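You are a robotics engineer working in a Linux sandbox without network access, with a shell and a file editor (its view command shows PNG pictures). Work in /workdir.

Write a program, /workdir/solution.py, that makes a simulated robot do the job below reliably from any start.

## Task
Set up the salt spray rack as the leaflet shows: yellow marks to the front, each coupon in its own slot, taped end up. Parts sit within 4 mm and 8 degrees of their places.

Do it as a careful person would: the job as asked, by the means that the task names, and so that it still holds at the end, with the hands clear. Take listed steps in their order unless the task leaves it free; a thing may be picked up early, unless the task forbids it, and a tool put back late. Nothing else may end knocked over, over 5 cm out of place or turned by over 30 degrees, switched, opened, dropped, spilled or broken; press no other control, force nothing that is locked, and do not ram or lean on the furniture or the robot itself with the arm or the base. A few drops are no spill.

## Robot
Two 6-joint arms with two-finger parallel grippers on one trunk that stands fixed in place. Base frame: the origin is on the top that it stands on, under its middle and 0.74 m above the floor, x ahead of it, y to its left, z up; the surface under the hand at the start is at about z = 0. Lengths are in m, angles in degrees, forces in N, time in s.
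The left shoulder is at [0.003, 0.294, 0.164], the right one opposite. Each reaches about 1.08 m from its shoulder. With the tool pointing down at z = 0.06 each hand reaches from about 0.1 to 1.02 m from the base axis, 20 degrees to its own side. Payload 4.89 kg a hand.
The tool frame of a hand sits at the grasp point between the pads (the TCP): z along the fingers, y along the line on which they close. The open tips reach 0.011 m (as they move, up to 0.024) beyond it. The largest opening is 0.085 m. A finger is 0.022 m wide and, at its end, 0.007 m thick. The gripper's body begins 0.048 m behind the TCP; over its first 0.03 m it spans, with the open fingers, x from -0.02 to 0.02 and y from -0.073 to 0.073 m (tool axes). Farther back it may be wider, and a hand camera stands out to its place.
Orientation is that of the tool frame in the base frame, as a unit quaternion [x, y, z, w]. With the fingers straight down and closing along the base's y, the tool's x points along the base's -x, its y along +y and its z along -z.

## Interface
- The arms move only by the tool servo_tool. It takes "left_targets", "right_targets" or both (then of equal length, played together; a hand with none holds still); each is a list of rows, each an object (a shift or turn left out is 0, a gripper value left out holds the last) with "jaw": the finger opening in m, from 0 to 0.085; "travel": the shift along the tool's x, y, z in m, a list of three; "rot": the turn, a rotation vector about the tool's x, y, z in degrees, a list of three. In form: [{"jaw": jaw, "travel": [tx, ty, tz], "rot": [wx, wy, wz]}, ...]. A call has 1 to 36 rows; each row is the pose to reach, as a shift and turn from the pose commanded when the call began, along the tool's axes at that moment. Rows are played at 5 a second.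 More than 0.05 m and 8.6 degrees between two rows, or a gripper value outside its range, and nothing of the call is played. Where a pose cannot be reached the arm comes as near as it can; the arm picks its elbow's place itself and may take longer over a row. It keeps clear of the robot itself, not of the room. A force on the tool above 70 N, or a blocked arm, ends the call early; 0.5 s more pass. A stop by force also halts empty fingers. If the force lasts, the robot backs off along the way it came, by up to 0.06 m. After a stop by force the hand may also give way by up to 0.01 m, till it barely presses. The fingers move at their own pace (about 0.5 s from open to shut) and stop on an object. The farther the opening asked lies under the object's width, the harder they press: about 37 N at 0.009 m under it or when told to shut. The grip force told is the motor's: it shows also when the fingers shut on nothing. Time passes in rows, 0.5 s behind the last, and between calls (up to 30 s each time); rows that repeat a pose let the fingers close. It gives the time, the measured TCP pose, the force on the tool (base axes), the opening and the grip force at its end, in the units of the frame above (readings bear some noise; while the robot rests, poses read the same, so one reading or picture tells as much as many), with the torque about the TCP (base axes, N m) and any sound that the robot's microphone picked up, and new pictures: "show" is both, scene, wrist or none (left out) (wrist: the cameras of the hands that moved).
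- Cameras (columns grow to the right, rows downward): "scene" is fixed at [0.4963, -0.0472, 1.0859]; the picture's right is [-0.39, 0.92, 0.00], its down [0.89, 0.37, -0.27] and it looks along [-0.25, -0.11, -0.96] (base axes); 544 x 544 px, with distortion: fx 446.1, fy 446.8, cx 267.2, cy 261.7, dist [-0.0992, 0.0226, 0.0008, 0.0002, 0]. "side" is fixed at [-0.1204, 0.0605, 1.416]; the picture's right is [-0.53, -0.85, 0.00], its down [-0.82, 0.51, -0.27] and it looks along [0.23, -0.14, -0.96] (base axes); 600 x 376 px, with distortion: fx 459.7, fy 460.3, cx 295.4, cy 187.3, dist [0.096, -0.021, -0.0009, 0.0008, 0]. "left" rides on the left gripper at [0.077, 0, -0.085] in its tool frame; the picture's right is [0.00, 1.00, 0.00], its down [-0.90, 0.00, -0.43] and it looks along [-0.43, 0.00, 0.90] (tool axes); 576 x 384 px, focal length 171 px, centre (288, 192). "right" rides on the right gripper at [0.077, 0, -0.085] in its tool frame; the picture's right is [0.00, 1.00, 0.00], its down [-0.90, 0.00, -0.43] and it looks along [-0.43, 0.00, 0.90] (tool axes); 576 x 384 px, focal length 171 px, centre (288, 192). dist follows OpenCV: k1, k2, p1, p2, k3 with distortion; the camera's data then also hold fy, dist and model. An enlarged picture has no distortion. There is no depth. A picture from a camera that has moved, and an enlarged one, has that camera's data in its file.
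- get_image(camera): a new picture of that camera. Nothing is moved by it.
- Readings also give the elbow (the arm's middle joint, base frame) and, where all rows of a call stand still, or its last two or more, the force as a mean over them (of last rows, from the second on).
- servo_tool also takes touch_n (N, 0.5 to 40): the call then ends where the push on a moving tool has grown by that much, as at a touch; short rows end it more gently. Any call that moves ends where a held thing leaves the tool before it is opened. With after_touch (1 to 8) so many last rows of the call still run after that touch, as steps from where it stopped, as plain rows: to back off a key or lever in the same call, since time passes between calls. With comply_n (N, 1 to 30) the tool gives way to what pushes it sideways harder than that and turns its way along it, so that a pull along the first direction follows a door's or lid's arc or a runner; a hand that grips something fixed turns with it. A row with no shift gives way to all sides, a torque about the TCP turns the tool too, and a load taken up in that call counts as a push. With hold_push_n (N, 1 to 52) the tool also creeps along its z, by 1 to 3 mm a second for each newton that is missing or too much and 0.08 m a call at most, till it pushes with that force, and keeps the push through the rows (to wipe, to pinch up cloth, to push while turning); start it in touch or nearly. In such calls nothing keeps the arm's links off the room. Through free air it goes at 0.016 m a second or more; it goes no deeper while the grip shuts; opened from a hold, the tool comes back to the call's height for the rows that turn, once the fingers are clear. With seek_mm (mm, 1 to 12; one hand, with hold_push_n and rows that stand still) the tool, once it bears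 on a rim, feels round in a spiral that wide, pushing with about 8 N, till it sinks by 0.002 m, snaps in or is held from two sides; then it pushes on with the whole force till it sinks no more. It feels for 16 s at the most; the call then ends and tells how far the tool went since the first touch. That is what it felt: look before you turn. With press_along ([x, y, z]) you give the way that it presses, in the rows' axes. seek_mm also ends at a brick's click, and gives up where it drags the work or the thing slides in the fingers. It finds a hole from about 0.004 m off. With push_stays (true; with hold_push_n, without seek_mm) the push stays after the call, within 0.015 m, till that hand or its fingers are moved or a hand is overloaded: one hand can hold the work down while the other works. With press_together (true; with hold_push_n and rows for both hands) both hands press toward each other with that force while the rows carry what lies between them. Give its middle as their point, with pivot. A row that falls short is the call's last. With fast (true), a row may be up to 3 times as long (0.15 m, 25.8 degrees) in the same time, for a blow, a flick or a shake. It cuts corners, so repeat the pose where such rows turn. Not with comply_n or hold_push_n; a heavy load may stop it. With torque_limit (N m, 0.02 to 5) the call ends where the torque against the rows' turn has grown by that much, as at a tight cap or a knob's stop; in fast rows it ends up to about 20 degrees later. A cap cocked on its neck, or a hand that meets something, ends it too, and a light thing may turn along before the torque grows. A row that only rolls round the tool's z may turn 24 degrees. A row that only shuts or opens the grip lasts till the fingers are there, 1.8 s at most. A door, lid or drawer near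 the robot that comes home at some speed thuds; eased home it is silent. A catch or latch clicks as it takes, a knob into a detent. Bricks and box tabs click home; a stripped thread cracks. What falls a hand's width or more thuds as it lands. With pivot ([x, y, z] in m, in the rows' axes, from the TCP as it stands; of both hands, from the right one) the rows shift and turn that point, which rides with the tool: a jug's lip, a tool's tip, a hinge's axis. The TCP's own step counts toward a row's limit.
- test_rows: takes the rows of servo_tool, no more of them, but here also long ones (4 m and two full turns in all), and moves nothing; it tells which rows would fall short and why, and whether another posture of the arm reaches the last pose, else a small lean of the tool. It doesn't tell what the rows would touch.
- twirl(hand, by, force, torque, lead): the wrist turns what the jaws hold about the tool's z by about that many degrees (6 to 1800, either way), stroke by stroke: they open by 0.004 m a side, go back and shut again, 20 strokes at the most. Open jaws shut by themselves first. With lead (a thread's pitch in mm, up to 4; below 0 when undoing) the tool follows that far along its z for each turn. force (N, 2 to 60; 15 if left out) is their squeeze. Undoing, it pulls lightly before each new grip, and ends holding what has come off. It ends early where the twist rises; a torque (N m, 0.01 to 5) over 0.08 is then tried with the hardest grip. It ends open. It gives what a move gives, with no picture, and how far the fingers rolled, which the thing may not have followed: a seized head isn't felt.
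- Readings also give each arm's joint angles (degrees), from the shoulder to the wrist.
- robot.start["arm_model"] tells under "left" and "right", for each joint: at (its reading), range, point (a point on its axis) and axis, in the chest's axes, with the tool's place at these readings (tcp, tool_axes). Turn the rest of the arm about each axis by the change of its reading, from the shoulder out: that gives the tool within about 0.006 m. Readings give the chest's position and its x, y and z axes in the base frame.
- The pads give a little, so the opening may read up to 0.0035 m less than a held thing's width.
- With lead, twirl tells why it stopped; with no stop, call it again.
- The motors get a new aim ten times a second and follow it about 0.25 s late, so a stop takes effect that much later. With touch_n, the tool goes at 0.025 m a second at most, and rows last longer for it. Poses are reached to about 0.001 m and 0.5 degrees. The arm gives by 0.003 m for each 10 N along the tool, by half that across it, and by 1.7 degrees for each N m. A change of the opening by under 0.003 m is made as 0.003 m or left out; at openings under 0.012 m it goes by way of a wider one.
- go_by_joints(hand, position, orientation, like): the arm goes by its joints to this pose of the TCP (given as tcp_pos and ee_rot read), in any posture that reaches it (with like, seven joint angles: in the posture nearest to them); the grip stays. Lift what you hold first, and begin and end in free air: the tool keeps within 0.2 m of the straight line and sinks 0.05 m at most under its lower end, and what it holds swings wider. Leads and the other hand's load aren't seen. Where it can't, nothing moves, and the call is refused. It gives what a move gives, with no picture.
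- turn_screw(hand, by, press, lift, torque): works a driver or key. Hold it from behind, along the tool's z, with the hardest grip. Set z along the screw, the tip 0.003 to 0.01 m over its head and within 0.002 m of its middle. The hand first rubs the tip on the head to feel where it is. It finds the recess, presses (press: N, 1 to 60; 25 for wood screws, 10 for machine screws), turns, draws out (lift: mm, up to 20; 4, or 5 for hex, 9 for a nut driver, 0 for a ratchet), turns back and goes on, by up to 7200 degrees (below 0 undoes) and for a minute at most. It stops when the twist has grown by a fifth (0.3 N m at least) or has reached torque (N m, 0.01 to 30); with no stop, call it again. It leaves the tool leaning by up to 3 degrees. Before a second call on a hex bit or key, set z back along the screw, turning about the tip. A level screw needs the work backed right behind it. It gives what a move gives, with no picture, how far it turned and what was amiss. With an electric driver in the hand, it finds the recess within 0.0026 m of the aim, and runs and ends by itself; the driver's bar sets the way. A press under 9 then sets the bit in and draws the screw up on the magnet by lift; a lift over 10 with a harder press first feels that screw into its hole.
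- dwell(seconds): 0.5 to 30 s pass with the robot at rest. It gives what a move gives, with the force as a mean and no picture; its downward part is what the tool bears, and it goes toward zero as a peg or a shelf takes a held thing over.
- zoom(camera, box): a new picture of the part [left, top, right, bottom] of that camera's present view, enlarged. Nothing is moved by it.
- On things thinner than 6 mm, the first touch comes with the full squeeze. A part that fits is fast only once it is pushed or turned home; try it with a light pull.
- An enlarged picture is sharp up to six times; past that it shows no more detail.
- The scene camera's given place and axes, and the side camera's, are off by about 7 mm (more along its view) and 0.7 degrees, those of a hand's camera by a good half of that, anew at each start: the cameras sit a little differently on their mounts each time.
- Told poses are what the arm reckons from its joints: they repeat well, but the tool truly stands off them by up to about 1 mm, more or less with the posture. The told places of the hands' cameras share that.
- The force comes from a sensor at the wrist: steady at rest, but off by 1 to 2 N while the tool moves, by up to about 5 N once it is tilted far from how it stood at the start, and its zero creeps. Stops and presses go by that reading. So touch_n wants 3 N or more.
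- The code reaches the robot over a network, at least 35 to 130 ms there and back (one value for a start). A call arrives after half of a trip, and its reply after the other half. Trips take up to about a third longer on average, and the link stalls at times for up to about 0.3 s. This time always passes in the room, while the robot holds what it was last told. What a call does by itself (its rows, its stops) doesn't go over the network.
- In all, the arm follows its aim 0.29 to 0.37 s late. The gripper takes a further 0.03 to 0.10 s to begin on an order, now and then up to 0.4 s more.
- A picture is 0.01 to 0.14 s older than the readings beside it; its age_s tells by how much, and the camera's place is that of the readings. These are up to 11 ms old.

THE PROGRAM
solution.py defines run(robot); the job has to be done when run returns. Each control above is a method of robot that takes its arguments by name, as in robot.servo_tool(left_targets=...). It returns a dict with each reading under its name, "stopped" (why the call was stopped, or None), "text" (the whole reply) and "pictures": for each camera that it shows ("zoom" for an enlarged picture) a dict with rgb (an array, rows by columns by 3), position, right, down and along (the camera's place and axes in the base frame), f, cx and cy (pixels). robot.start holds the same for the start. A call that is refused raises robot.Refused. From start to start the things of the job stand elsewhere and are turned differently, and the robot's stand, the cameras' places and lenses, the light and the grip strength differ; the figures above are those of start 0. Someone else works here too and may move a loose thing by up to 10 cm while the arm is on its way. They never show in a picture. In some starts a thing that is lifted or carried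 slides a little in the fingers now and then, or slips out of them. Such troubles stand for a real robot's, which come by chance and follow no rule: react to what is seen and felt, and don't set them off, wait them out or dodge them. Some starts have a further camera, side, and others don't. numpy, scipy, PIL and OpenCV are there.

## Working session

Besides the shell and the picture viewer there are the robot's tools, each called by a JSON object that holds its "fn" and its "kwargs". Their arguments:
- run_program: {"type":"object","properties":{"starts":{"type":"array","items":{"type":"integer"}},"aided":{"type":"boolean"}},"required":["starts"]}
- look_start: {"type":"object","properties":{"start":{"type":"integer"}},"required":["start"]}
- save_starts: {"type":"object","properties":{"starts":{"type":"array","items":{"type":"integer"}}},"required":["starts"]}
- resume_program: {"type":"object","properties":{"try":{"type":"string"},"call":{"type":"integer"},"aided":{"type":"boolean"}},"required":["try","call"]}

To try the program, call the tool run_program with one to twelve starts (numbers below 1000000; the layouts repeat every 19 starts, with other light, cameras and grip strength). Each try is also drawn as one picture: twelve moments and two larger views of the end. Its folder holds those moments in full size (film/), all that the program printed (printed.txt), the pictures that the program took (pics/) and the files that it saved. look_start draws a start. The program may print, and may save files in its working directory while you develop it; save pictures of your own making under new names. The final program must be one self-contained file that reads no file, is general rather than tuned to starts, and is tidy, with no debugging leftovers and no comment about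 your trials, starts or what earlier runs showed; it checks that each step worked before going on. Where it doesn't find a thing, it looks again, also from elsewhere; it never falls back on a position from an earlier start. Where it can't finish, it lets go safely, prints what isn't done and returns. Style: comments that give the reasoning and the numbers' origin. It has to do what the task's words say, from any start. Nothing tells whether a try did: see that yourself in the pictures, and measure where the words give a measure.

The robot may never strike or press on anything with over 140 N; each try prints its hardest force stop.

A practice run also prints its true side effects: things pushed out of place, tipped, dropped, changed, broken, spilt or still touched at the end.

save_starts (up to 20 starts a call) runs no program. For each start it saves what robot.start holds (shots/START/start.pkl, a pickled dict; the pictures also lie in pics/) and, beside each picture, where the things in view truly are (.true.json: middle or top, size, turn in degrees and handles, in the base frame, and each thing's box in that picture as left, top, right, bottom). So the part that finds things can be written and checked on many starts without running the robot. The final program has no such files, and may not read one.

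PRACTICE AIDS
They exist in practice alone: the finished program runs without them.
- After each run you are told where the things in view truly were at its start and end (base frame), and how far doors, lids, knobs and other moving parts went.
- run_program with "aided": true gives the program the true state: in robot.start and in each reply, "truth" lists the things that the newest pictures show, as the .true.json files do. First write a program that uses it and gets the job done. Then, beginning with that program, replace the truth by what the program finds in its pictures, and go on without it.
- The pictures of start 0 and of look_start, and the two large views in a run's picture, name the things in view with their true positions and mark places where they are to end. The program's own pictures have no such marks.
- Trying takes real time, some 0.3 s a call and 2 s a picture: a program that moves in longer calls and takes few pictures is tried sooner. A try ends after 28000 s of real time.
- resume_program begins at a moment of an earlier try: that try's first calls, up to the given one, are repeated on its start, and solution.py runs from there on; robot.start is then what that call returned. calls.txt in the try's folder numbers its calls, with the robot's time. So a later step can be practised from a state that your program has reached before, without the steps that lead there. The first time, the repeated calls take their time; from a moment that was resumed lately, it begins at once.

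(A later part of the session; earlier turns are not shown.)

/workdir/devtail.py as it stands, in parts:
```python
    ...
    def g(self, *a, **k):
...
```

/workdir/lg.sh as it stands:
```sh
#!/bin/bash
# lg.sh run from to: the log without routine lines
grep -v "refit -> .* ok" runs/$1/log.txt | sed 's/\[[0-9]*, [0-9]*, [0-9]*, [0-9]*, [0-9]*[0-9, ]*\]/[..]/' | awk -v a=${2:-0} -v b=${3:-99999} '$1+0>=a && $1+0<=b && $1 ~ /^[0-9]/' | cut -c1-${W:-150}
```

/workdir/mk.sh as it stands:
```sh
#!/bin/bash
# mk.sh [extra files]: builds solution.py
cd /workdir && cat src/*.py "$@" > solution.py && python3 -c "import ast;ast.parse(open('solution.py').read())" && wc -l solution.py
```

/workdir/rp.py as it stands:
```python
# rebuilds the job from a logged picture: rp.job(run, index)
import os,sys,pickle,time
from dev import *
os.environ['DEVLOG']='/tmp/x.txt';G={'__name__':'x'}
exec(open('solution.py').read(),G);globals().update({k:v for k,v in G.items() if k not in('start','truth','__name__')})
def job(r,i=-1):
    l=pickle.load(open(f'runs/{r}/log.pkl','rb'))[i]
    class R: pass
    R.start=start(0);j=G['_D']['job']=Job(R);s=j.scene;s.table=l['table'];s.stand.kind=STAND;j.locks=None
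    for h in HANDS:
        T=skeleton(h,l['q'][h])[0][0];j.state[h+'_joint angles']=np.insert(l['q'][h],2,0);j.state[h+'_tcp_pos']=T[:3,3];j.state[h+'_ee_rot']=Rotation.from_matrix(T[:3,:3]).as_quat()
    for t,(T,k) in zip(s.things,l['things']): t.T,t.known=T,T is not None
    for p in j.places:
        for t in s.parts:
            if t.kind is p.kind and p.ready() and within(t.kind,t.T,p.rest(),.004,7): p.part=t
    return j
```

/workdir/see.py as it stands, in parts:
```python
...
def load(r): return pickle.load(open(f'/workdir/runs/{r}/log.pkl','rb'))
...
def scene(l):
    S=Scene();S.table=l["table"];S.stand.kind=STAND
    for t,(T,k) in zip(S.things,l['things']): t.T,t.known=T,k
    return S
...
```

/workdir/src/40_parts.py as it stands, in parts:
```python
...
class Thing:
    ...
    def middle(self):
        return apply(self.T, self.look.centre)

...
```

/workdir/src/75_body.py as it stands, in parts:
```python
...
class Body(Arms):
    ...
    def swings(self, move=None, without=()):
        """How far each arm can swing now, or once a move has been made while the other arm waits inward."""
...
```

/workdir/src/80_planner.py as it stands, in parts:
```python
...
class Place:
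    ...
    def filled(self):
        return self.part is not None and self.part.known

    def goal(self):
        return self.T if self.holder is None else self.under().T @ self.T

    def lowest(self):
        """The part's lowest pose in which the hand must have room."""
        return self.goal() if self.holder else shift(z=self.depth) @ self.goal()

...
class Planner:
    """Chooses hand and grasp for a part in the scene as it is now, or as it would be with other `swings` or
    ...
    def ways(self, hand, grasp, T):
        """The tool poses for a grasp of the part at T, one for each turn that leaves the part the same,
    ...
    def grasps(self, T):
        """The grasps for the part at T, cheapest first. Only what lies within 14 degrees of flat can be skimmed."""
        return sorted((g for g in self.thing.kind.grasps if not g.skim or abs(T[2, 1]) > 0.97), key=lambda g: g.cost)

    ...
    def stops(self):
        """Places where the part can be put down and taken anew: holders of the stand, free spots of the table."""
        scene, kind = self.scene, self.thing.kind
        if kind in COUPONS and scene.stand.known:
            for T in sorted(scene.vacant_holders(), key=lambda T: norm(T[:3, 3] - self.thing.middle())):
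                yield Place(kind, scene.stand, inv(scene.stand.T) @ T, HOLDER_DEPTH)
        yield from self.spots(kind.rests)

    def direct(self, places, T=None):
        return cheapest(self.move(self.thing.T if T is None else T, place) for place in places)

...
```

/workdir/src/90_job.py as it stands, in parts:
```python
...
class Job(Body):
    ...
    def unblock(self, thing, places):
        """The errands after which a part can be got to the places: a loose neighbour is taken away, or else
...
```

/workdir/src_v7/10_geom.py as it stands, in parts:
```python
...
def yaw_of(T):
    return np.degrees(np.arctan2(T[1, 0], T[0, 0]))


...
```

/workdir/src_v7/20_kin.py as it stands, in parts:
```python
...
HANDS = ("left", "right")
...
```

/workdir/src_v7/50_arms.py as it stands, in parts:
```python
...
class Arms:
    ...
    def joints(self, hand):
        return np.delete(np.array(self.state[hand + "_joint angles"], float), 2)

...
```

```bash
cd /workdir && cat fake.py && cat src/75_body.py
```

```text
# a kinematic stand-in for the robot with perfect sight, to check plans without the simulator
from dev import *
import sys,time,os
def go(arg):
    i,seed=arg;G={'__name__':'x'};os.environ['DEVLOG']=f'/workdir/v/fake{i}_{seed}.txt'
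    exec(compile(SRC,'solution.py','exec'),G);globals().update({k:v for k,v in G.items() if k not in('start','truth','__name__')})
    NZ=np.random.default_rng(abs(seed))
    class Fake:
        class Refused(Exception): pass
        def __init__(s,i):
            s.start=start(i);s.st={k:v for k,v in s.start.items() if k not in('pictures','truth')};s.width=None
        def servo_tool(s,**k):
            for h in HANDS:
                if h+'_targets' in k:
                    rows=k[h+'_targets'];assert len(rows)<=36
                    T0=pose(s.st[h+'_tcp_pos'],Rotation.from_quat(s.st[h+'_ee_rot']).as_matrix());last=np.eye(4)
                    for r in rows:
                        D=small([*r.get('travel',(0,0,0)),*np.radians(r.get('rot',(0,0,0)))]);g=gap(last,D);assert g[0]<=.05 and g[1]<=8.6,g;last=D
                        if 'jaw' in r: s.st[h+'_gripper_width']=s.width if s.width and r['jaw']<s.width else r['jaw']
                    T=T0@last
                    if seed>=1000 and len(rows)>4: T=T@small(np.r_[NZ.normal(0,.0004,3),NZ.normal(0,.002,3)])
                    s.st[h+'_tcp_pos']=T[:3,3];s.st[h+'_ee_rot']=Rotation.from_matrix(T[:3,:3]).as_quat();q=solve_arm(h,T)[0]
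                    if np.isnan(q).any():
                        lo,hi=G['Q_LOW'].copy(),G['Q_HIGH'].copy();G['Q_LOW']-=4;G['Q_HIGH']+=4;q=solve_arm(h,T)[0];G['Q_LOW'][:]=lo;G['Q_HIGH'][:]=hi;assert not np.isnan(q).any()
                    s.st[h+'_joint angles']=np.insert(q,2,0);s.st['time_s']+=.5+len(rows)*.2
            return dict(s.st,stopped=None)
        def dwell(s,**k): return dict(s.st,stopped=None)
    f=Fake(i%19);tr=truth(i%19);COLOURS=[k.name for k in COUPONS];W=[(G['_kn'](t['name']),flat(*t['centre'][:2],t['yaw'],t['foot_top_z'][0])) for t in tr]
    cs=[T for n,T in W if n in COLOURS]
    if not any(n=='stand' for n,T in W): W.append(('stand',flat(*np.mean([T[:2,3] for T in cs],0),yaw_of(cs[0]))))
    rest=[T for n,T in W if n=='rest'];tab=TABLES[i%19]
    if i>=100: W,tab=LAYOUT(i)
    if seed>=1000: W=VARY(f,i,W,tab,seed)
    def look(s,h,points=None,margin=.015):
        G['_D']['pics'].append(0);c=s.cameras[h];T=s.tool(h)@MOUNT;b=c.part(None if points is None else apply(inv(T),points),margin);z=576/(b[2]-b[0])
        p=dict(f=171*z,cx=(288-b[0])*z,cy=(192-b[1])*z,right=T[:3,0],down=T[:3,1],along=T[:3,2],rgb=np.zeros((384,576,3),'u1'))
        return View(p,c,s.tool(h),np.zeros((5,6)),arm_solids(h,s.joints(h),[],.01)[:-1]+MAST+arm_solids(other(h),s.joints(other(h)),[],.01))
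    Body.look=look;G['table_extent']=lambda v:tab;G['calibrate']=lambda *a:None
    Scene.match=lambda s,t,T,*a,**k:Match(G['_D'].update(score=.7) or .7,T,.7,100);Scene.tell_ends=lambda *a:None;Scene.refit_held=lambda s,t,*a:t.T;Scene.anchor=Scene.review=Scene.line_up=Camera.whiten=lambda *a:None
    def find(s,t,*a,**k):
        if t.T is not None and (t.name not in COLOURS or abs(t.T[2,3]-.009)>1e-4): s.put(t,t.T);return True
        for n,T in W:
            if n==t.name and all(not o.known or norm(o.T[:3,3]-T[:3,3])>.001 for o in s.things): s.put(t,T);return True
        return False
    Scene.find=find;Scene.sort_coupons=lambda s,v:(setattr(s.stand,'kind',STAND),[find(s,t) for t in s.lost()])
    pk=Job.pick
    def pick(s,m):
        f.width=m.grasp.width
        return pk(s,m)
    Job.pick=pick;ln=Arms.line
    def line(s,h,T,step=.03,rest=0,touch=None):
        if step==.002: ln(s,h,pose(.007*unit(s.tool(h)[:3,3]-T[:3,3]))@T);return True
        return ln(s,h,T,step,rest,touch)
    Arms.line=line
    if 0<seed<1000: SCRAMBLE(G,seed)
    if seed<0: DROPPED(G,i,seed)
    t=time.time();out=[];G['print']=lambda *a,**k:print(*a,**k) if 'file' in k else out.append(' '.join(map(str,a)))
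    G['run'](f);L=open(os.environ['DEVLOG']).read().split('\n')
    picks=' '.join(f"{w[2][:4]}:{w[3][0]}{w[5]}"+('F' if w[7]=='w4' else '')+('D' if 'DETOUR' in w else '') for w in map(str.split,L) if len(w)>6 and w[1]=='pick')
    if seed>=1000: picks=f"q{f.start['left_joint angles'][0]:.0f} "+' '.join(p for p in picks.split() if p[-1] in 'FD' or float(p.split(':')[1][1:])>7)+f" nr{sum('NO ROUTE' in l for l in L)}"
    print(i,seed,f"{time.time()-t:.0f}s {f.st['time_s']:.0f}",picks,dict(Counter(o for o in out if 'set up' not in o)),[l.split()[3] for l in L if 'post_witness' in l],flush=True)
TABLES=pickle.load(open('tables.pkl','rb'))
def LAYOUT(i):
    rng=np.random.default_rng(i);U=rng.uniform;N=rng.normal
    while True:
        _,far,yr,_=TABLES[i%19];c=yr+.667;q=np.delete(start(i%19)['left_joint angles'],2);W=[];S=[]
        def add(k,gen,room=.025):
            for _ in range(60):
                T=gen();P=apply(T,np.vstack([k.look.rim,k.look.spot]));P[:,2]=.005
                if min(norm(P[:,:2]-(ARM_FOOT*MIRROR[h])[:2]).min() for h in HANDS)<.105 or norm(P[:,:2]).min()<.065 or P[:,0].min()<-.04: continue
                if k is not LEAFLET and (P[:,0].max()>far-.08 or P[:,1].min()<yr+.08 or P[:,1].max()>yr+1.26): continue
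                if any(cv2.pointPolygonTest(h,tuple(map(float,p[:2])),True)>-room for h in S for p in P[::3]): continue
                Q=apply(T,[(a,b,0) for a in(-.21,.21) for b in(-.097,.097)]) if k is LEAFLET else P
                S.append(cv2.convexHull(Q[:,:2].astype('f4')));W.append((k.name,T));return True
            return False
        ok=add(REST,lambda:flat(far-.34,yr+.365,-90)) and add(LEAFLET,lambda:flat(far-.15+N()*.015,c+.04+N()*.07,-91+N()*6),.01)
        ok=ok and add(BASE,lambda:flat(U(.13,.37),c+N()*.06,-90+N()*6 if U()<.6 else U(-180,180)))
        ok=ok and add(STAND,lambda:flat(U(.14,.4),c+.31+N()*.05,-90+U(-38,38)))
        if not ok: continue
        T=W[-1][1]
        Ls,rs=link_spheres(skeleton('left',q)[1])
        if clearance([s.moved(T) for s in FULL_STAND.solids],Ls[:,SHOULDER],(rs+BULGE)[SHOULDER])[0]<0: continue
        for k,H in zip(rng.permutation(6),HOLDERS): W.append((COUPONS[k].name,T@H))
        if all(add(k,lambda:flat(U(0,.6),U(yr+.13,c+.15),U(-180,180))) for k in (COMB,COMB,COLLECTOR,COLLECTOR,FUNNEL,FUNNEL)):
            return W,np.array([-.05,far,yr,yr+1.335])
def VARY(f,i,W,tab,seed):
    # another start on the same layout: hands elsewhere, things seen a little off, perhaps one moved
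    rng=np.random.default_rng(seed*100+i);U=rng.uniform;N=rng.normal
    K={k.name:k for k in (BASE,STAND,REST,LEAFLET,COMB,COLLECTOR,FUNNEL,*COUPONS)}
    D=pose((*N(0,.0012,2),0));W=[(n,D@T@flat(*N(0,.0004,2),N(0,.3))) for n,T in W]
    if U()<.5:
        for _ in range(200):
            k=rng.choice([k for k,(n,T) in enumerate(W) if n in('comb','collector','funnel')]);n,T=W[k];a=U(0,6.28);r=U(.05,.1)
            T=shift(r*np.cos(a),r*np.sin(a))@T@turn('z',U(-30,30));P=apply(T,K[n].look.spot)
            S=[x.moved(B) for m,(o,B) in enumerate(W) if m!=k for x in K[o].solids]+FIXED
            if min(x.distance(P).min() for x in S)>.008 and P[:,0].max()<tab[1]-.03 and P[:,0].min()>tab[0]+.02 and P[:,1].min()>tab[2]+.03: W[k]=(n,T);break
    S=[x.moved(B) for o,B in W for x in K[o].solids]
    for _ in range(500):
        X={h:np.array(f.start[h+'_tcp_pos']) for h in HANDS}
        if i%19 in(1,4,8,13,14,17,18): X['left']=np.array([.17+U(-.02,.02),.65+U(-.03,.03),0]) if U()<.5 else np.array([.48+U(-.1,.1),.5+U(-.1,.1),0])
        else: X['left']+=U(-.09,.09,3)
        X['right']+=U(-.06,.06,3);Q={}
        for h in HANDS: X[h][2]=U(.24,.35);Q[h]=solve_arm(h,pose(X[h])@DOWN)[0]
        if np.isnan([*Q.values()]).any(): continue
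        ok=True
        for h in HANDS:
            L,r=link_spheres(skeleton(h,Q[h])[1])
            ok&=clearance(S,L[:,SHOULDER],(r+BULGE)[SHOULDER])[0]>0 and Space(h,OPEN,S,tab,neighbour=Q[other(h)]).gaps(Q[h])[0,:3].min()>.005
        if ok:
            for h in HANDS: f.st.update({h+'_tcp_pos':X[h],h+'_ee_rot':np.array([0,1.,0,0]),h+'_joint angles':np.insert(Q[h],2,0)})
            f.start=dict(f.start,**f.st);break
    init=Scene.__init__
    def init2(s): init(s);s.rng=np.random.default_rng(seed)
    Scene.__init__=init2
    return W
def SCRAMBLE(G,seed):
    # after the survey, lays one part down somewhere at random near its way to the rack
    Job=G['Job'];adv=Job.advance;rng=np.random.default_rng(seed);which=rng.integers(12);st={'n':0}
    def advance(s,places):
        if sum(p.filled() for p in s.places)==which and not st['n']:
            st['n']=1;t=[t for t in s.scene.known(*[p.part for p in s.places]) if t.kind is places[0].kind][0];a,b=t.middle(),places[0].goal()[:3,3]
            rests=t.kind.rests+([pose((0,0,.026))@turn('x',180)] if t.kind is COMB else [])
            for _ in range(500):
                X=a+rng.uniform()*(b-a)+rng.normal(0,.04,3);R=rests[rng.integers(len(rests))];T=flat(*X[:2],rng.uniform(0,360))@R
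                P=apply(T,t.look.spot)
                if min(x.distance(P).min() for x in s.scene.obstacles(t)+FIXED)>.001 and P[:,0].max()<s.scene.table[1] and P[:,0].min()>s.scene.table[0]: s.scene.put(t,T);G['_say']('SCRAMBLED',t.name,T.round(2).tolist());break
        return adv(s,places)
    Job.advance=advance
def DROPPED(G,i,seed):
    # seed -1..-4: the drop of drop.py for this layout; -9: a logged one
    Job=G['Job'];adv=Job.advance;st={'n':0}
    def advance(s,places):
        if seed==-9:
            run,idx,name=os.environ['CASE'].split(',');l=pickle.load(open(f'runs/{run}/log.pkl','rb'))[int(idx)]
            k=[k for k,p in enumerate(s.places) if p.kind.name==name][0];T=[T for t,(T,_) in zip(s.scene.things,l['things']) if t.name==name][0]
        else:
            name=['coupon','funnel','collector','comb'][-seed-1];n=i-100;T=pickle.load(open('drops.pkl','rb'))[n,name]
            k=np.random.default_rng(n).choice([k for k,p in enumerate(s.places) if p.kind.name==name or name=='coupon' and p.kind in G['COUPONS']])
        p=s.places[k]
        if p in places and not st['n']:
            first=[q for q in s.places[:k] if not q.filled()]+[q for q in places if seed==-9 and q is not p]
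            if first: return adv(s,first)
            st['n']=1;t=[t for t in s.loose() if t.kind is p.kind][0];s.scene.put(t,T);G['_say']('DROPPED',t.name,T.round(2).tolist())
        return adv(s,places)
    Job.advance=advance
if __name__=='__main__':
    from multiprocessing import Pool
    args=[tuple(map(int,(a+':0').split(':')[:2])) for a in sys.argv[1:]];SRC=open('solution.py').read()
    with Pool(2,maxtasksperchild=1) as p: p.map(go,args,1)


# ------------------------------------------------------------------ getting about and looking
# An empty hand travels 20 mm above whatever stands loose (79 mm at most), so that it does
# not matter if something has been moved there. Until the leaflet is found it stays above that.
OVER_LOOSE, OVER_LEAFLET = 0.1, 0.29
# A load is carried low and slowly (m a row), so that it does not get far if it slips out.
TRAVEL_STEP, CARRY_STEP = 0.045, 0.022
# At these angles of the first joint an arm faces the middle of the table, and has the mast in its way.
INWARD, BEFORE_MAST = 45, 106
# Postures with the hand high up, in which an arm can wait; at HOME it is over its own side.
PARKS = np.array([(q1, q2, q3, q2 + q3, 90, 0) for q1 in range(-150, BEFORE_MAST, 15)
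                  for q2, q3 in ((0, 50), (0, 25), (-20, 70), (-40, 90), (-20, 95), (15, 40))], float)
HOME = np.array([0.0, -20, 70, 50, 90, 0])


class Grip:
    """What a hand holds. T is the tool's pose in the thing's frame; `plain` is whether it was well seen."""

    def __init__(self, hand, thing, width, T):
        self.hand, self.thing, self.width, self.T, self.plain = hand, thing, width, T, True


def at_large(hand, Q):
    """Which postures have the hand neither behind the mast nor over the other shoulder, where it gets hemmed in."""
    X = skeleton(hand, Q)[0][:, :3, 3] * MIRROR[hand]
    return ((Q[:, 0] < BEFORE_MAST) & ((X[:, 0] > 0.03) | (X[:, 1] < -0.1))
            & (norm(X[:, :2] - ARM_FOOT[:2] * (1, -1)) > 0.22))


def patch(X, reach):
    """Points on a square of the table about X, at the height of things that lie on it."""
    return np.array([(X[0] + a, X[1] + b, 0.03) for a in (-reach, 0, reach) for b in (-reach, 0, reach)])


class Body(Arms):
    """The robot in its scene: it looks at things and finds its way round them."""

    def __init__(self, robot):
        super().__init__(robot)
        self.scene, self.grip = Scene(), None
        self.cameras = {hand: Camera(robot.start["pictures"][hand]) for hand in HANDS}
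        self.busy = HANDS[0]  # the hand that travelled last
        self.coming = []  # the solids of the part that is being moved, as it is going to stand
        self.trail = []  # the hands that were driven, each with the corners of its way, last first
        # The shoulders stay as they are until it has been seen what stands near them.
        self.locks = {hand: self.joints(hand)[0] + np.array([-1.5, 1.5]) for hand in HANDS}

    def call(self, name, **arguments):
        reply = super().call(name, **arguments)
        if self.grip:
            self.grip.thing.T = self.tool(self.grip.hand) @ inv(self.grip.T)
            if "left the tool" in (reply.get("stopped") or ""):
                name = self.grip.thing.name
                self.lose()
                raise Trouble(f"the {name} has slipped out")
        return reply

    def tool(self, hand):
        """The tool's true pose, as far as the errors of the joints are known."""
        return small(self.cameras[hand].joint_errors @ twists(hand, self.joints(hand))) @ super().tool(hand)

    def lose(self):
        """Opens the hand and takes its part to be somewhere on the table below."""
        grip, self.grip = self.grip, None
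        grip.thing.T = grounded(grip.thing.look, grip.thing.T)
        self.set_jaw(grip.hand, grip.width + PLAY)

    def holds(self, hand):
        return self.grip is not None and self.grip.hand == hand

    def arm(self, hand, skin=0.0):
        return arm_solids(hand, self.joints(hand), hand_spheres(self.jaw(hand)), skin)

    def floor(self, hand):
        return 0 if self.holds(hand) else OVER_LOOSE if self.scene.leaflet.known else OVER_LEAFLET

    def space(self, hand, alone=False):
        """The room that an arm has now; `alone` leaves the other arm out."""
        thing = load = None
        if self.holds(hand):
            thing = self.grip.thing
            load = np.column_stack([apply(inv(self.grip.T), thing.kind.spheres[:, :3]), thing.kind.spheres[:, 3]])
        solids, q = self.scene.obstacles(thing), self.joints(hand)
        return Space(hand, self.jaw(hand), solids, self.scene.table,
                     self.locks[hand] if self.locks else swing(hand, q, solids),
                     None if alone else self.joints(other(hand)), load)

    def swings(self, move=None, without=()):
        """How far each arm can swing now, or once a move has been made while the other arm waits inward."""
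        postures = {hand: self.joints(hand) for hand in HANDS}
        solids = self.scene.obstacles(move and move.thing, *without)
        if move:
            postures[other(move.hand)][0] = np.clip(INWARD, *self.space(other(move.hand)).swing)
            postures[move.hand] = solve_arm(move.hand, move.put)[0]
            solids += move.place.solids()
        return {hand: swing(hand, postures[hand], solids) for hand in HANDS}

    def bar(self, hand):
        """The angle of the first joint behind which an arm would be shut in by the coming part, or by another."""
        return swing(hand, np.array([INWARD, *self.joints(hand)[1:]]), self.scene.obstacles() + self.coming)[0]

    def drive(self, hand, q, detours=True):
        """Moves an arm into a posture; tells whether there was a way. It halts at each corner, not to cut it."""
        came = [corner for arm, corners in self.trail[:-9:-1] if arm == hand for corner in corners]
        space = self.space(hand)
        legs = space.route(self.joints(hand), q, self.floor(hand), detours, came)
        if not legs and self.holds(hand):
            space.margins = TIGHT_MARGINS
            legs = space.route(self.joints(hand), q, self.floor(hand), detours, came)
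        step = CARRY_STEP if self.holds(hand) else TRAVEL_STEP
        if legs:
            self.trail.append((hand, [leg[0] for leg in legs[::-1]]))
        try:
            for leg in legs or []:
                self.follow(hand, skeleton(hand, stretch(leg, 0.004))[0], step, rest=2 * (leg is legs[-1]))
        except Short:
            return False
        return bool(legs)

    def parks(self, hand, poses):
        """Postures, best first, in which the other arm is high up and lets this one into the poses.

        It has to do so for the first two; for later ones it can still be moved."""
        idle, now, bar = other(hand), self.joints(other(hand)), self.bar(other(hand))
        goals = solve_arm(hand, poses)
        goals = goals[~np.isnan(goals[:, 0])]
        Q = np.vstack([goals, stretch([self.joints(hand), *goals], 0.08)])

        def room(q):
            return Space(hand, self.jaw(hand), [], self.scene.table, neighbour=q).gaps(Q)[:, 2]

        wanted, parks = np.minimum(room(None), 0.03) - 0.005, [now] * bool(self.tool(idle)[2, 3] > 0.33)
        if parks and np.all(room(now) >= wanted) and now[0] > bar:
            return parks
        space = self.space(idle, alone=True)
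        others = np.unique(space.swung(PARKS + [0, 0, 0, 0, 0, now[5]]), axis=0)
        parks = [(room(q), q) for q in [*parks, *others[space.roomy(others, OVER_LEAFLET)]]]
        parks.sort(key=lambda p: (max(np.max(wanted - p[0]), 0), p[1][0] < bar, norm((p[1] - now) * SWEEP)))
        return [q for rooms, q in parks if np.all((rooms > np.minimum(wanted, -0.004))[:min(len(goals), 2)])][:6]

    def park(self, hand, postures):
        return any(np.array_equal(q, self.joints(hand)) or self.drive(hand, q, detours)
                   for detours, count in ((False, 6), (True, 2)) for q in postures[:count])

    def travel(self, hand, T, then=()):
        """Takes a hand to the pose T, with room for the poses that come `then`; tells whether it got there."""
        q = solve_arm(hand, T)[0]
        if np.isnan(q).any():
            return False
        if self.holds(other(hand)):  # that arm is to stay as it is
            return self.drive(hand, q)
        self.busy = hand
        parks = self.parks(hand, [T, *then])
        if not parks and not self.holds(hand):  # a load may be what bars the other shoulder
            return False
        if self.park(other(hand), parks) and self.drive(hand, q):
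            return True
        self.draw_back(hand)
        return self.park(other(hand), self.parks(hand, [T, *then])) and self.drive(hand, q)

    def draw_back(self, first):
        """Takes both arms HOME. Where they bar each other, they go back the way that they came."""
        def home(hand):
            return self.drive(hand, self.space(hand).swung(HOME + [0, 0, 0, 0, 0, self.joints(hand)[5]]))

        for hand, corners in self.trail[:-5:-1]:
            first_home = home(first)
            if home(other(first)) and (first_home or home(first)):
                break
            self.drive(hand, corners[-1])

    def look(self, hand, points=None, margin=0.015):
        """A view through the hand's camera, enlarged to the points if any are given."""
        camera, tool = self.cameras[hand], self.tool(hand)
        part = camera.part(None if points is None else apply(inv(tool @ MOUNT), points), margin)
        picture = self.call("zoom", camera=hand, box=part)["pictures"]["zoom"]
        if tool[2, 3] > OVER_LEAFLET:
            camera.balance(picture)
        robot = (arm_solids(hand, self.joints(hand), [], 0.01)[:-1] + MAST
                 + self.arm(other(hand), 0.008)
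                 + [Solid(tool @ shift(*s[:3]), (0, 0, 0), s[3], True) for s in hand_spheres(self.jaw(hand))[:-3]])
        return View(picture, camera, super().tool(hand), twists(hand, self.joints(hand)), robot)

    def effort(self, hand, Q):
        """How far it is to these postures (m); a change of hands counts as a metre, for the other has to make room."""
        return norm((Q - self.joints(hand)) * SWEEP) + (hand != self.busy)

    def around(self, points, distance, count, hands=HANDS, slopes=(45, 58, 72), subject=None, margin=0.015):
        """Up to `count` views of the points from `distance` away, from sides that are open and differ.

        The sides are drawn anew each time, so that a second look shows something new."""
        rng, X = self.scene.rng, (points.min(0) + points.max(0)) / 2
        a, e = (np.radians(v).ravel() for v in np.meshgrid(np.arange(0, 360, 30) + rng.uniform(0, 30), slopes))
        sights = np.column_stack([np.cos(a) * np.cos(e), np.sin(a) * np.cos(e), -np.sin(e)])
        laden = self.arm(self.grip.hand) if self.grip else []
        near = [s for s in self.scene.hiding(subject) + FIXED + laden if s.distance(X) < distance]
        hidden = np.array([np.any([s.blocks(X - distance * d, points) for s in near], 0).mean() for d in sights])
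        if subject and subject.kind in COUPONS:
            hidden += 0.6 * (1 - np.abs(sights @ subject.T[:3, 1])) ** 2
        # The points are put 15 degrees above the picture's middle, clear of the fingers.
        tools = np.array([frame(X - distance * d, d, np.cross(d, UP)) @ turn("z", roll) @ turn("x", -15) @ inv(MOUNT)
                          for d in sights for roll in (0, 90, 180, 270)])
        sights, cost = np.repeat(sights, 4, 0), np.repeat(5 * hidden, 4) + 1 + tools[:, 2, 2]
        Q, costs = {hand: solve_arm(hand, tools) for hand in hands}, {}
        for hand in hands:
            space = self.space(hand, alone=True)
            space.solids += grown(laden, GUARD_OTHER + 0.025)  # that arm has still to move a little
            costs[hand] = np.where(space.roomy(Q[hand], self.floor(hand)) & at_large(hand, Q[hand]), cost, np.inf)
            costs[hand] += 5 * (Q[hand][:, 0] < self.bar(hand)) * bool(self.grip)
        views = []
        for _ in range(count + 2):
            total = {h: costs[h] + np.nan_to_num(self.effort(h, Q[h])) for h in hands}
            hand = min(hands, key=lambda h: total[h].min())
            i = total[hand].argmin()
            if len(views) == count or np.isinf(total[hand][i]):
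                break
            if self.jaw(hand) < 0.05:
                self.set_jaw(hand, 0.06)
            if self.travel(hand, tools[i]):
                views.append(self.look(hand, points, margin))
            costs[hand][i] = np.inf
            for h in hands:
                costs[h] += 3 * np.exp(-(angle(sights, sights[i]) / (0.7 * (90 - np.mean(slopes)) + 12)) ** 2)
        return views

    def sweep(self, times=2, views=()):
        """Adds views from high up until each spot of the table has been seen so many times, or cannot be."""
        X = grid(self.scene.table + (0.02, 0, 0.02, 0), 0.05, 0.03)
        views, things, offers = list(views), self.scene.leaflet.solids() if self.scene.leaflet.known else [], []

        def worth(eye, seen):  # beyond half a metre things get too small
            return seen * np.minimum(0.5 / norm(X - eye), 1) ** 2

        for hand in HANDS:
            space = self.space(hand, alone=True)
            Q = space.draw(self.scene.rng, 1500)
            Q = Q[(np.abs(skeleton(hand, Q)[0][:, 2, 3] - 0.37) < 0.12) & at_large(hand, Q)]
            fixed = things + MAST + arm_solids(other(hand), self.joints(other(hand)), [], 0.01)[:3]
            for q in Q[space.roomy(Q, self.floor(hand))][:120]:
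                tool = skeleton(hand, q)[0][0]
                eye, (x, y, z) = (tool @ MOUNT)[:3, 3], apply(inv(tool @ MOUNT), X).T
                seen = (np.abs(x) < z) & (y > -z) & (y < 0.15 * z)  # the part of the picture above the fingers
                for s in fixed + arm_solids(hand, q, [], 0.01)[:5]:
                    seen[seen] = ~s.blocks(eye, X[seen])
                offers.append((hand, q, tool, eye, worth(eye, seen)))
        need = times - sum(worth(view.T[:3, 3], view.sees(X, things)) for view in views) + np.zeros(len(X))
        for _ in range(16):
            gains = [np.minimum(need.clip(0), offer[4]).sum() for offer in offers]
            if max(gains, default=0) < 6:
                break
            efforts = [2 + self.effort(*offer[:2]) for offer in offers]
            hand, _, tool, eye, shown = offers.pop(np.argmax(np.divide(gains, efforts)))
            if self.travel(hand, tool):
                views.append(self.look(hand, X[shown > 0], 0.03))
                need -= worth(eye, views[-1].sees(X, things))
                offers = [offer for offer in offers if norm(offer[3] - eye) > 0.06]
        return views
```

```bash
cd /workdir && ./lg.sh 029_start3836 1055 1300; python3 - <<'E'
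import pickle
L=pickle.load(open('/workdir/runs/029_start3836/log.pkl','rb'))
for i,l in enumerate(L):
    if 505<=l['call']<=630: print(i,l['call'],end='; ')
E
ls runs/029_start3836
```

```text
1057.2  INJECT drop nickel [254, 319, 95] tilt 17 yaw 162 ERR [0.6 1.4 6.3] true tilt 17 yaw -18
1058.5  TROUBLE injected
1058.5  recover call 509
1062.9  search nickel call 511
1075.4   find -> nickel True 0.64 [141, 142, 143] [278, 340, 14] tilt 104 yaw -29 ERR [ 0.6 -0.2  0.3] true tilt 103 yaw -29 
1075.4   inspect nickel
1103.4    find -> nickel True 0.76 [144, 145, 146] [278, 340, 14] tilt 103 yaw -29 ERR [ 0.9 -0.1 -0.3] true tilt 103 yaw -29 
1103.4   inspect -> True [278, 340, 14] tilt 103 yaw 151 ERR [ 0.9 -0.1 -0.3] true tilt 103 yaw -29 
1103.4  search -> True [278, 340, 14] tilt 103 yaw 151 ERR [ 0.9 -0.1 -0.3] true tilt 103 yaw -29 [4s]
1103.4  detour -> nickel None [4s]
1103.4  pick nickel right cost 27.7 g445 w75 lean 24/30 DETOUR call 529
1139.8   held 0.58 [150]  [-1.4  0.3  0.9] [ 0.2 -0.7 -0.2]  [-1.   0.3 -0.9] true tilt 103 yaw -29
1139.8  put nickel ASIDE call 547
1161.1   held 0.74 [151]  [ 0.  0. -0.] [ 0.  0. -0.]  [ 1.4 -0.2 -0.1] true tilt 90 yaw -180
1165.9   held 0.76 [153]  [-0.2 -0.3 -0.1] [0.3 0.  0.1]  [1.4 0.2 0.4] true tilt 90 yaw 180
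1172.0   insert True short by 14.0 call 562
1175.9   inspect nickel
1185.8    find -> nickel True 0.68 [155, 156, 157] [553, 395, 2] tilt 90 yaw 0 ERR [-0.1 -0.9 -0.1] true tilt 90 yaw -180 
1185.8   inspect -> True [553, 395, 2] tilt 90 yaw 0 ERR [-0.1 -0.9 -0.1] true tilt 90 yaw -180 
1185.8  detour -> nickel None [2s]
1185.8  pick nickel right cost 24.2 g187 w75 lean 30/30 DETOUR call 572
1210.9   insert True short by 5.0 call 586
1216.1   held 0.60 [161]  [ 0.  0. -0.] [-0. -0. -0.]  [ 0.5 -0.5 -0.5] true tilt 90 yaw -180
1216.1  put nickel ASIDE call 590
1217.8   held 0.58 [162]  [ 0.  0. -0.] [-0. -0. -0.]  [ 0.9 -0.7 -0.7] true tilt 89 yaw 180
1222.4   held 0.61 [164]  [ 0.3 -0.1 -0.1] [ 0.2 -0.1 -0.2]  [ 0.9 -0.5 -0.6] true tilt 89 yaw -180
1226.7   insert True short by 6.3 call 599
1230.6   inspect nickel
1239.5    find -> nickel True 0.66 [166, 167, 168] [554, 395, 2] tilt 90 yaw -0 ERR [-0.  -0.4 -0.2] true tilt 90 yaw 180 
1239.5   inspect -> True [554, 395, 2] tilt 90 yaw -0 ERR [-0.  -0.4 -0.4] true tilt 90 yaw 180 
1239.5  detour -> nickel None [2s]
1239.5  pick nickel right cost 26.7 g193 w75 lean 30/30 DETOUR call 609
1263.6   insert True short by 5.6 call 622
1268.8   held 0.77 [172]  [ 0. -0. -0.] [ 0.  0. -0.]  [ 0.  -0.5 -0.3] true tilt 90 yaw 180
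1268.8  put nickel ASIDE call 626
1270.4   held 0.79 [173]  [0. 0. 0.] [ 0.  0. -0.]  [0.7 0.3 0.1] true tilt 90 yaw 180
1275.1   held 0.72 [175]  [-0. -0. -0.] [-0.  0. -0.]  [ 0.3  0.2 -0.5] true tilt 90 yaw 180
1281.7   insert True short by 6.6 call 637
1285.5   inspect nickel
1293.8    find -> nickel True 0.67 [177, 178, 179] [555, 394, 1] tilt 90 yaw -1 ERR [-0.1 -0.6 -0.6] true tilt 90 yaw 180 
1293.8   inspect -> True [555, 394, 1] tilt 90 yaw -1 ERR [-0.1 -0.6 -0.6] true tilt 90 yaw 180 
1293.8  detour -> nickel None [2s]
1293.8  pick nickel right cost 30.3 g181 w75 lean 30/30 DETOUR call 646
141 514; 142 516; 143 518; 144 520; 145 523; 146 529; 147 535; 148 536; 149 544; 150 547; 151 553; 152 554; 153 558; 154 565; 155 568; 156 570; 157 572; 158 576; 159 577; 160 585; 161 590; 162 592; 163 593; 164 597; 165 602; 166 605; 167 607; 168 609; 169 612; 170 613; 171 621; 172 626; 173 628; 174 629; calls.txt
film
film.png
log.pkl
log.txt
pics
printed.txt
solution.py
```

```bash
cd /workdir && ./mk.sh devtail.py && cat > t20.py <<'E'
from rp import *
j=job('029_start3836',157)
print([ (p.kind.name,p.filled()) for p in j.places])
print(j.swings(), j.joints('left'), j.joints('right'))
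t=[t for t in j.scene.things if t.name=='nickel'][0]
for x in j.scene.things: print(x.name, x.middle().round(3), round(yaw_of(x.T)))
pl=Planner(j,t,j.failed)
own=[p for p in j.places if p.kind is t.kind]
for h in HANDS:
    print(h,'from table',[(i,round(g.width*1e3),g.skim) for i,g in enumerate(t.kind.grasps) if g in pl.grasps(t.T) and len(pl.ways(h,g,t.T)[0])][:30])
    print(h,'slot',[(i,round(g.width*1e3)) for i,g in enumerate(t.kind.grasps) if len(pl.ways(h,g,own[0].lowest())[0])][:30])
for s in pl.stops():
    f=pl.direct([s]); o=pl.direct(own,s.goal())
    print(s.holder and s.holder.name, s.goal()[:3,3].round(2), round(yaw_of(s.goal())), f and (f.hand,round(f.cost,1)), o and (o.hand,round(o.cost,1)))
print(j.unblock(t,own) and [x.name for x in j.unblock(t,own)])
E
OMP_NUM_THREADS=1 python3 t20.py
```

```text
2557 solution.py
[('comb', True), ('comb', True), ('red', True), ('purple', True), ('black', True), ('nickel', False), ('brass', False), ('green', False), ('collector', False), ('collector', False), ('funnel', False), ('funnel', False)]
{'left': (np.float64(5.799999999999997), np.float64(298.8)), 'right': (np.float64(-277.9), np.float64(400.1))} [ 89.8 -20.   70.1  50.1  90.   -8.1] [ 61.1  71.9  15.8 100.6 122.5  67. ]
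leaflet [0.6 0.  0.1] -88
base [0.2 0.2 0. ] 5
stand [0.4 0.5 0. ] 66
rest [ 0.4 -0.2  0. ] 90
comb [0.2 0.2 0. ] 5
comb [0.1 0.2 0. ] 5
funnel [0.1 0.1 0. ] -2
funnel [0.3 0.1 0. ] -5
collector [ 0.3 -0.1  0. ] -1
collector [ 0.3 -0.   0. ] 1
red [0.1 0.3 0.1] 5
purple [0.2 0.3 0.1] 5
black [0.1 0.3 0.1] 5
nickel [0.6 0.4 0. ] 0
brass [0.4 0.5 0. ] 66
green [0.3 0.4 0. ] 66
left from table []
left slot [(0, 50), (1, 50), (2, 50), (3, 50), (4, 50), (5, 50), (11, 50), (12, 50), (13, 50), (14, 50), (15, 50), (16, 50), (17, 50), (18, 50), (19, 50), (20, 50), (21, 50), (22, 50), (28, 50), (29, 50), (30, 50), (31, 50), (32, 50), (33, 50), (34, 50), (35, 50), (36, 50), (41, 50), (42, 50), (43, 50)]
right from table [(180, 75, True), (181, 75, True), (186, 75, True), (187, 75, True), (192, 75, True), (193, 75, True)]
right slot [(1, 50), (2, 50), (3, 50), (4, 50), (5, 50), (6, 50), (7, 50), (8, 50), (9, 50), (10, 50), (11, 50), (12, 50), (13, 50), (14, 50), (15, 50), (17, 50), (18, 50), (19, 50), (20, 50), (21, 50), (22, 50), (23, 50), (24, 50), (25, 50), (26, 50), (27, 50), (28, 50), (29, 50), (30, 50), (31, 50)]
stand [0.4 0.4 0. ] 66 None ('right', np.float64(0.4))
stand [0.5 0.6 0. ] 66 None ('right', np.float64(8.8))
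stand [0.4 0.5 0. ] 66 None ('right', np.float64(6.4))
stand [0.4 0.6 0. ] 66 None None
None [0.6 0.4 0. ] 0 ('right', np.float64(10.1)) None
None [0.5 0.4 0. ] 45 ('right', np.float64(10.3)) None
None [0.5 0.4 0. ] 90 None None
None [0.5 0.4 0. ] 135 None None
None [0.6 0.4 0. ] 180 None None
None [0.6 0.4 0. ] -135 None None
None [0.6 0.4 0. ] -90 None ('right', np.float64(7.0))
None [0.6 0.4 0. ] -45 None ('right', np.float64(6.7))
None [0.6 0.6 0. ] 0 None None
None [0.6 0.6 0. ] 45 None None
None [0.6 0.5 0. ] 90 None None
None [0.6 0.5 0. ] 135 None None
None [0.6 0.5 0. ] 180 None None
None [0.6 0.5 0. ] -135 None None
None [0.7 0.5 0. ] -90 None None
None [0.6 0.6 0. ] -45 None None
None [0.6 0.7 0. ] 0 None None
None [0.5 0.7 0. ] 45 None None
None [0.5 0.7 0. ] 90 None None
None [0.5 0.7 0. ] 135 None None
None [0.6 0.7 0. ] 180 None None
None [0.6 0.7 0. ] -135 None None
None [0.6 0.7 0. ] -90 None None
None [0.6 0.7 0. ] -45 None None
None [0.3 0.7 0. ] 0 None None
None [0.2 0.6 0. ] 45 None None
None [0.2 0.6 0. ] 90 None None
None [0.2 0.6 0. ] 135 None None
None [0.3 0.6 0. ] 180 None None
None [0.3 0.6 0. ] -135 None None
None [0.3 0.6 0. ] -90 None None
None [0.3 0.6 0. ] -45 None None
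['black', 'purple', 'red', 'nickel']
```

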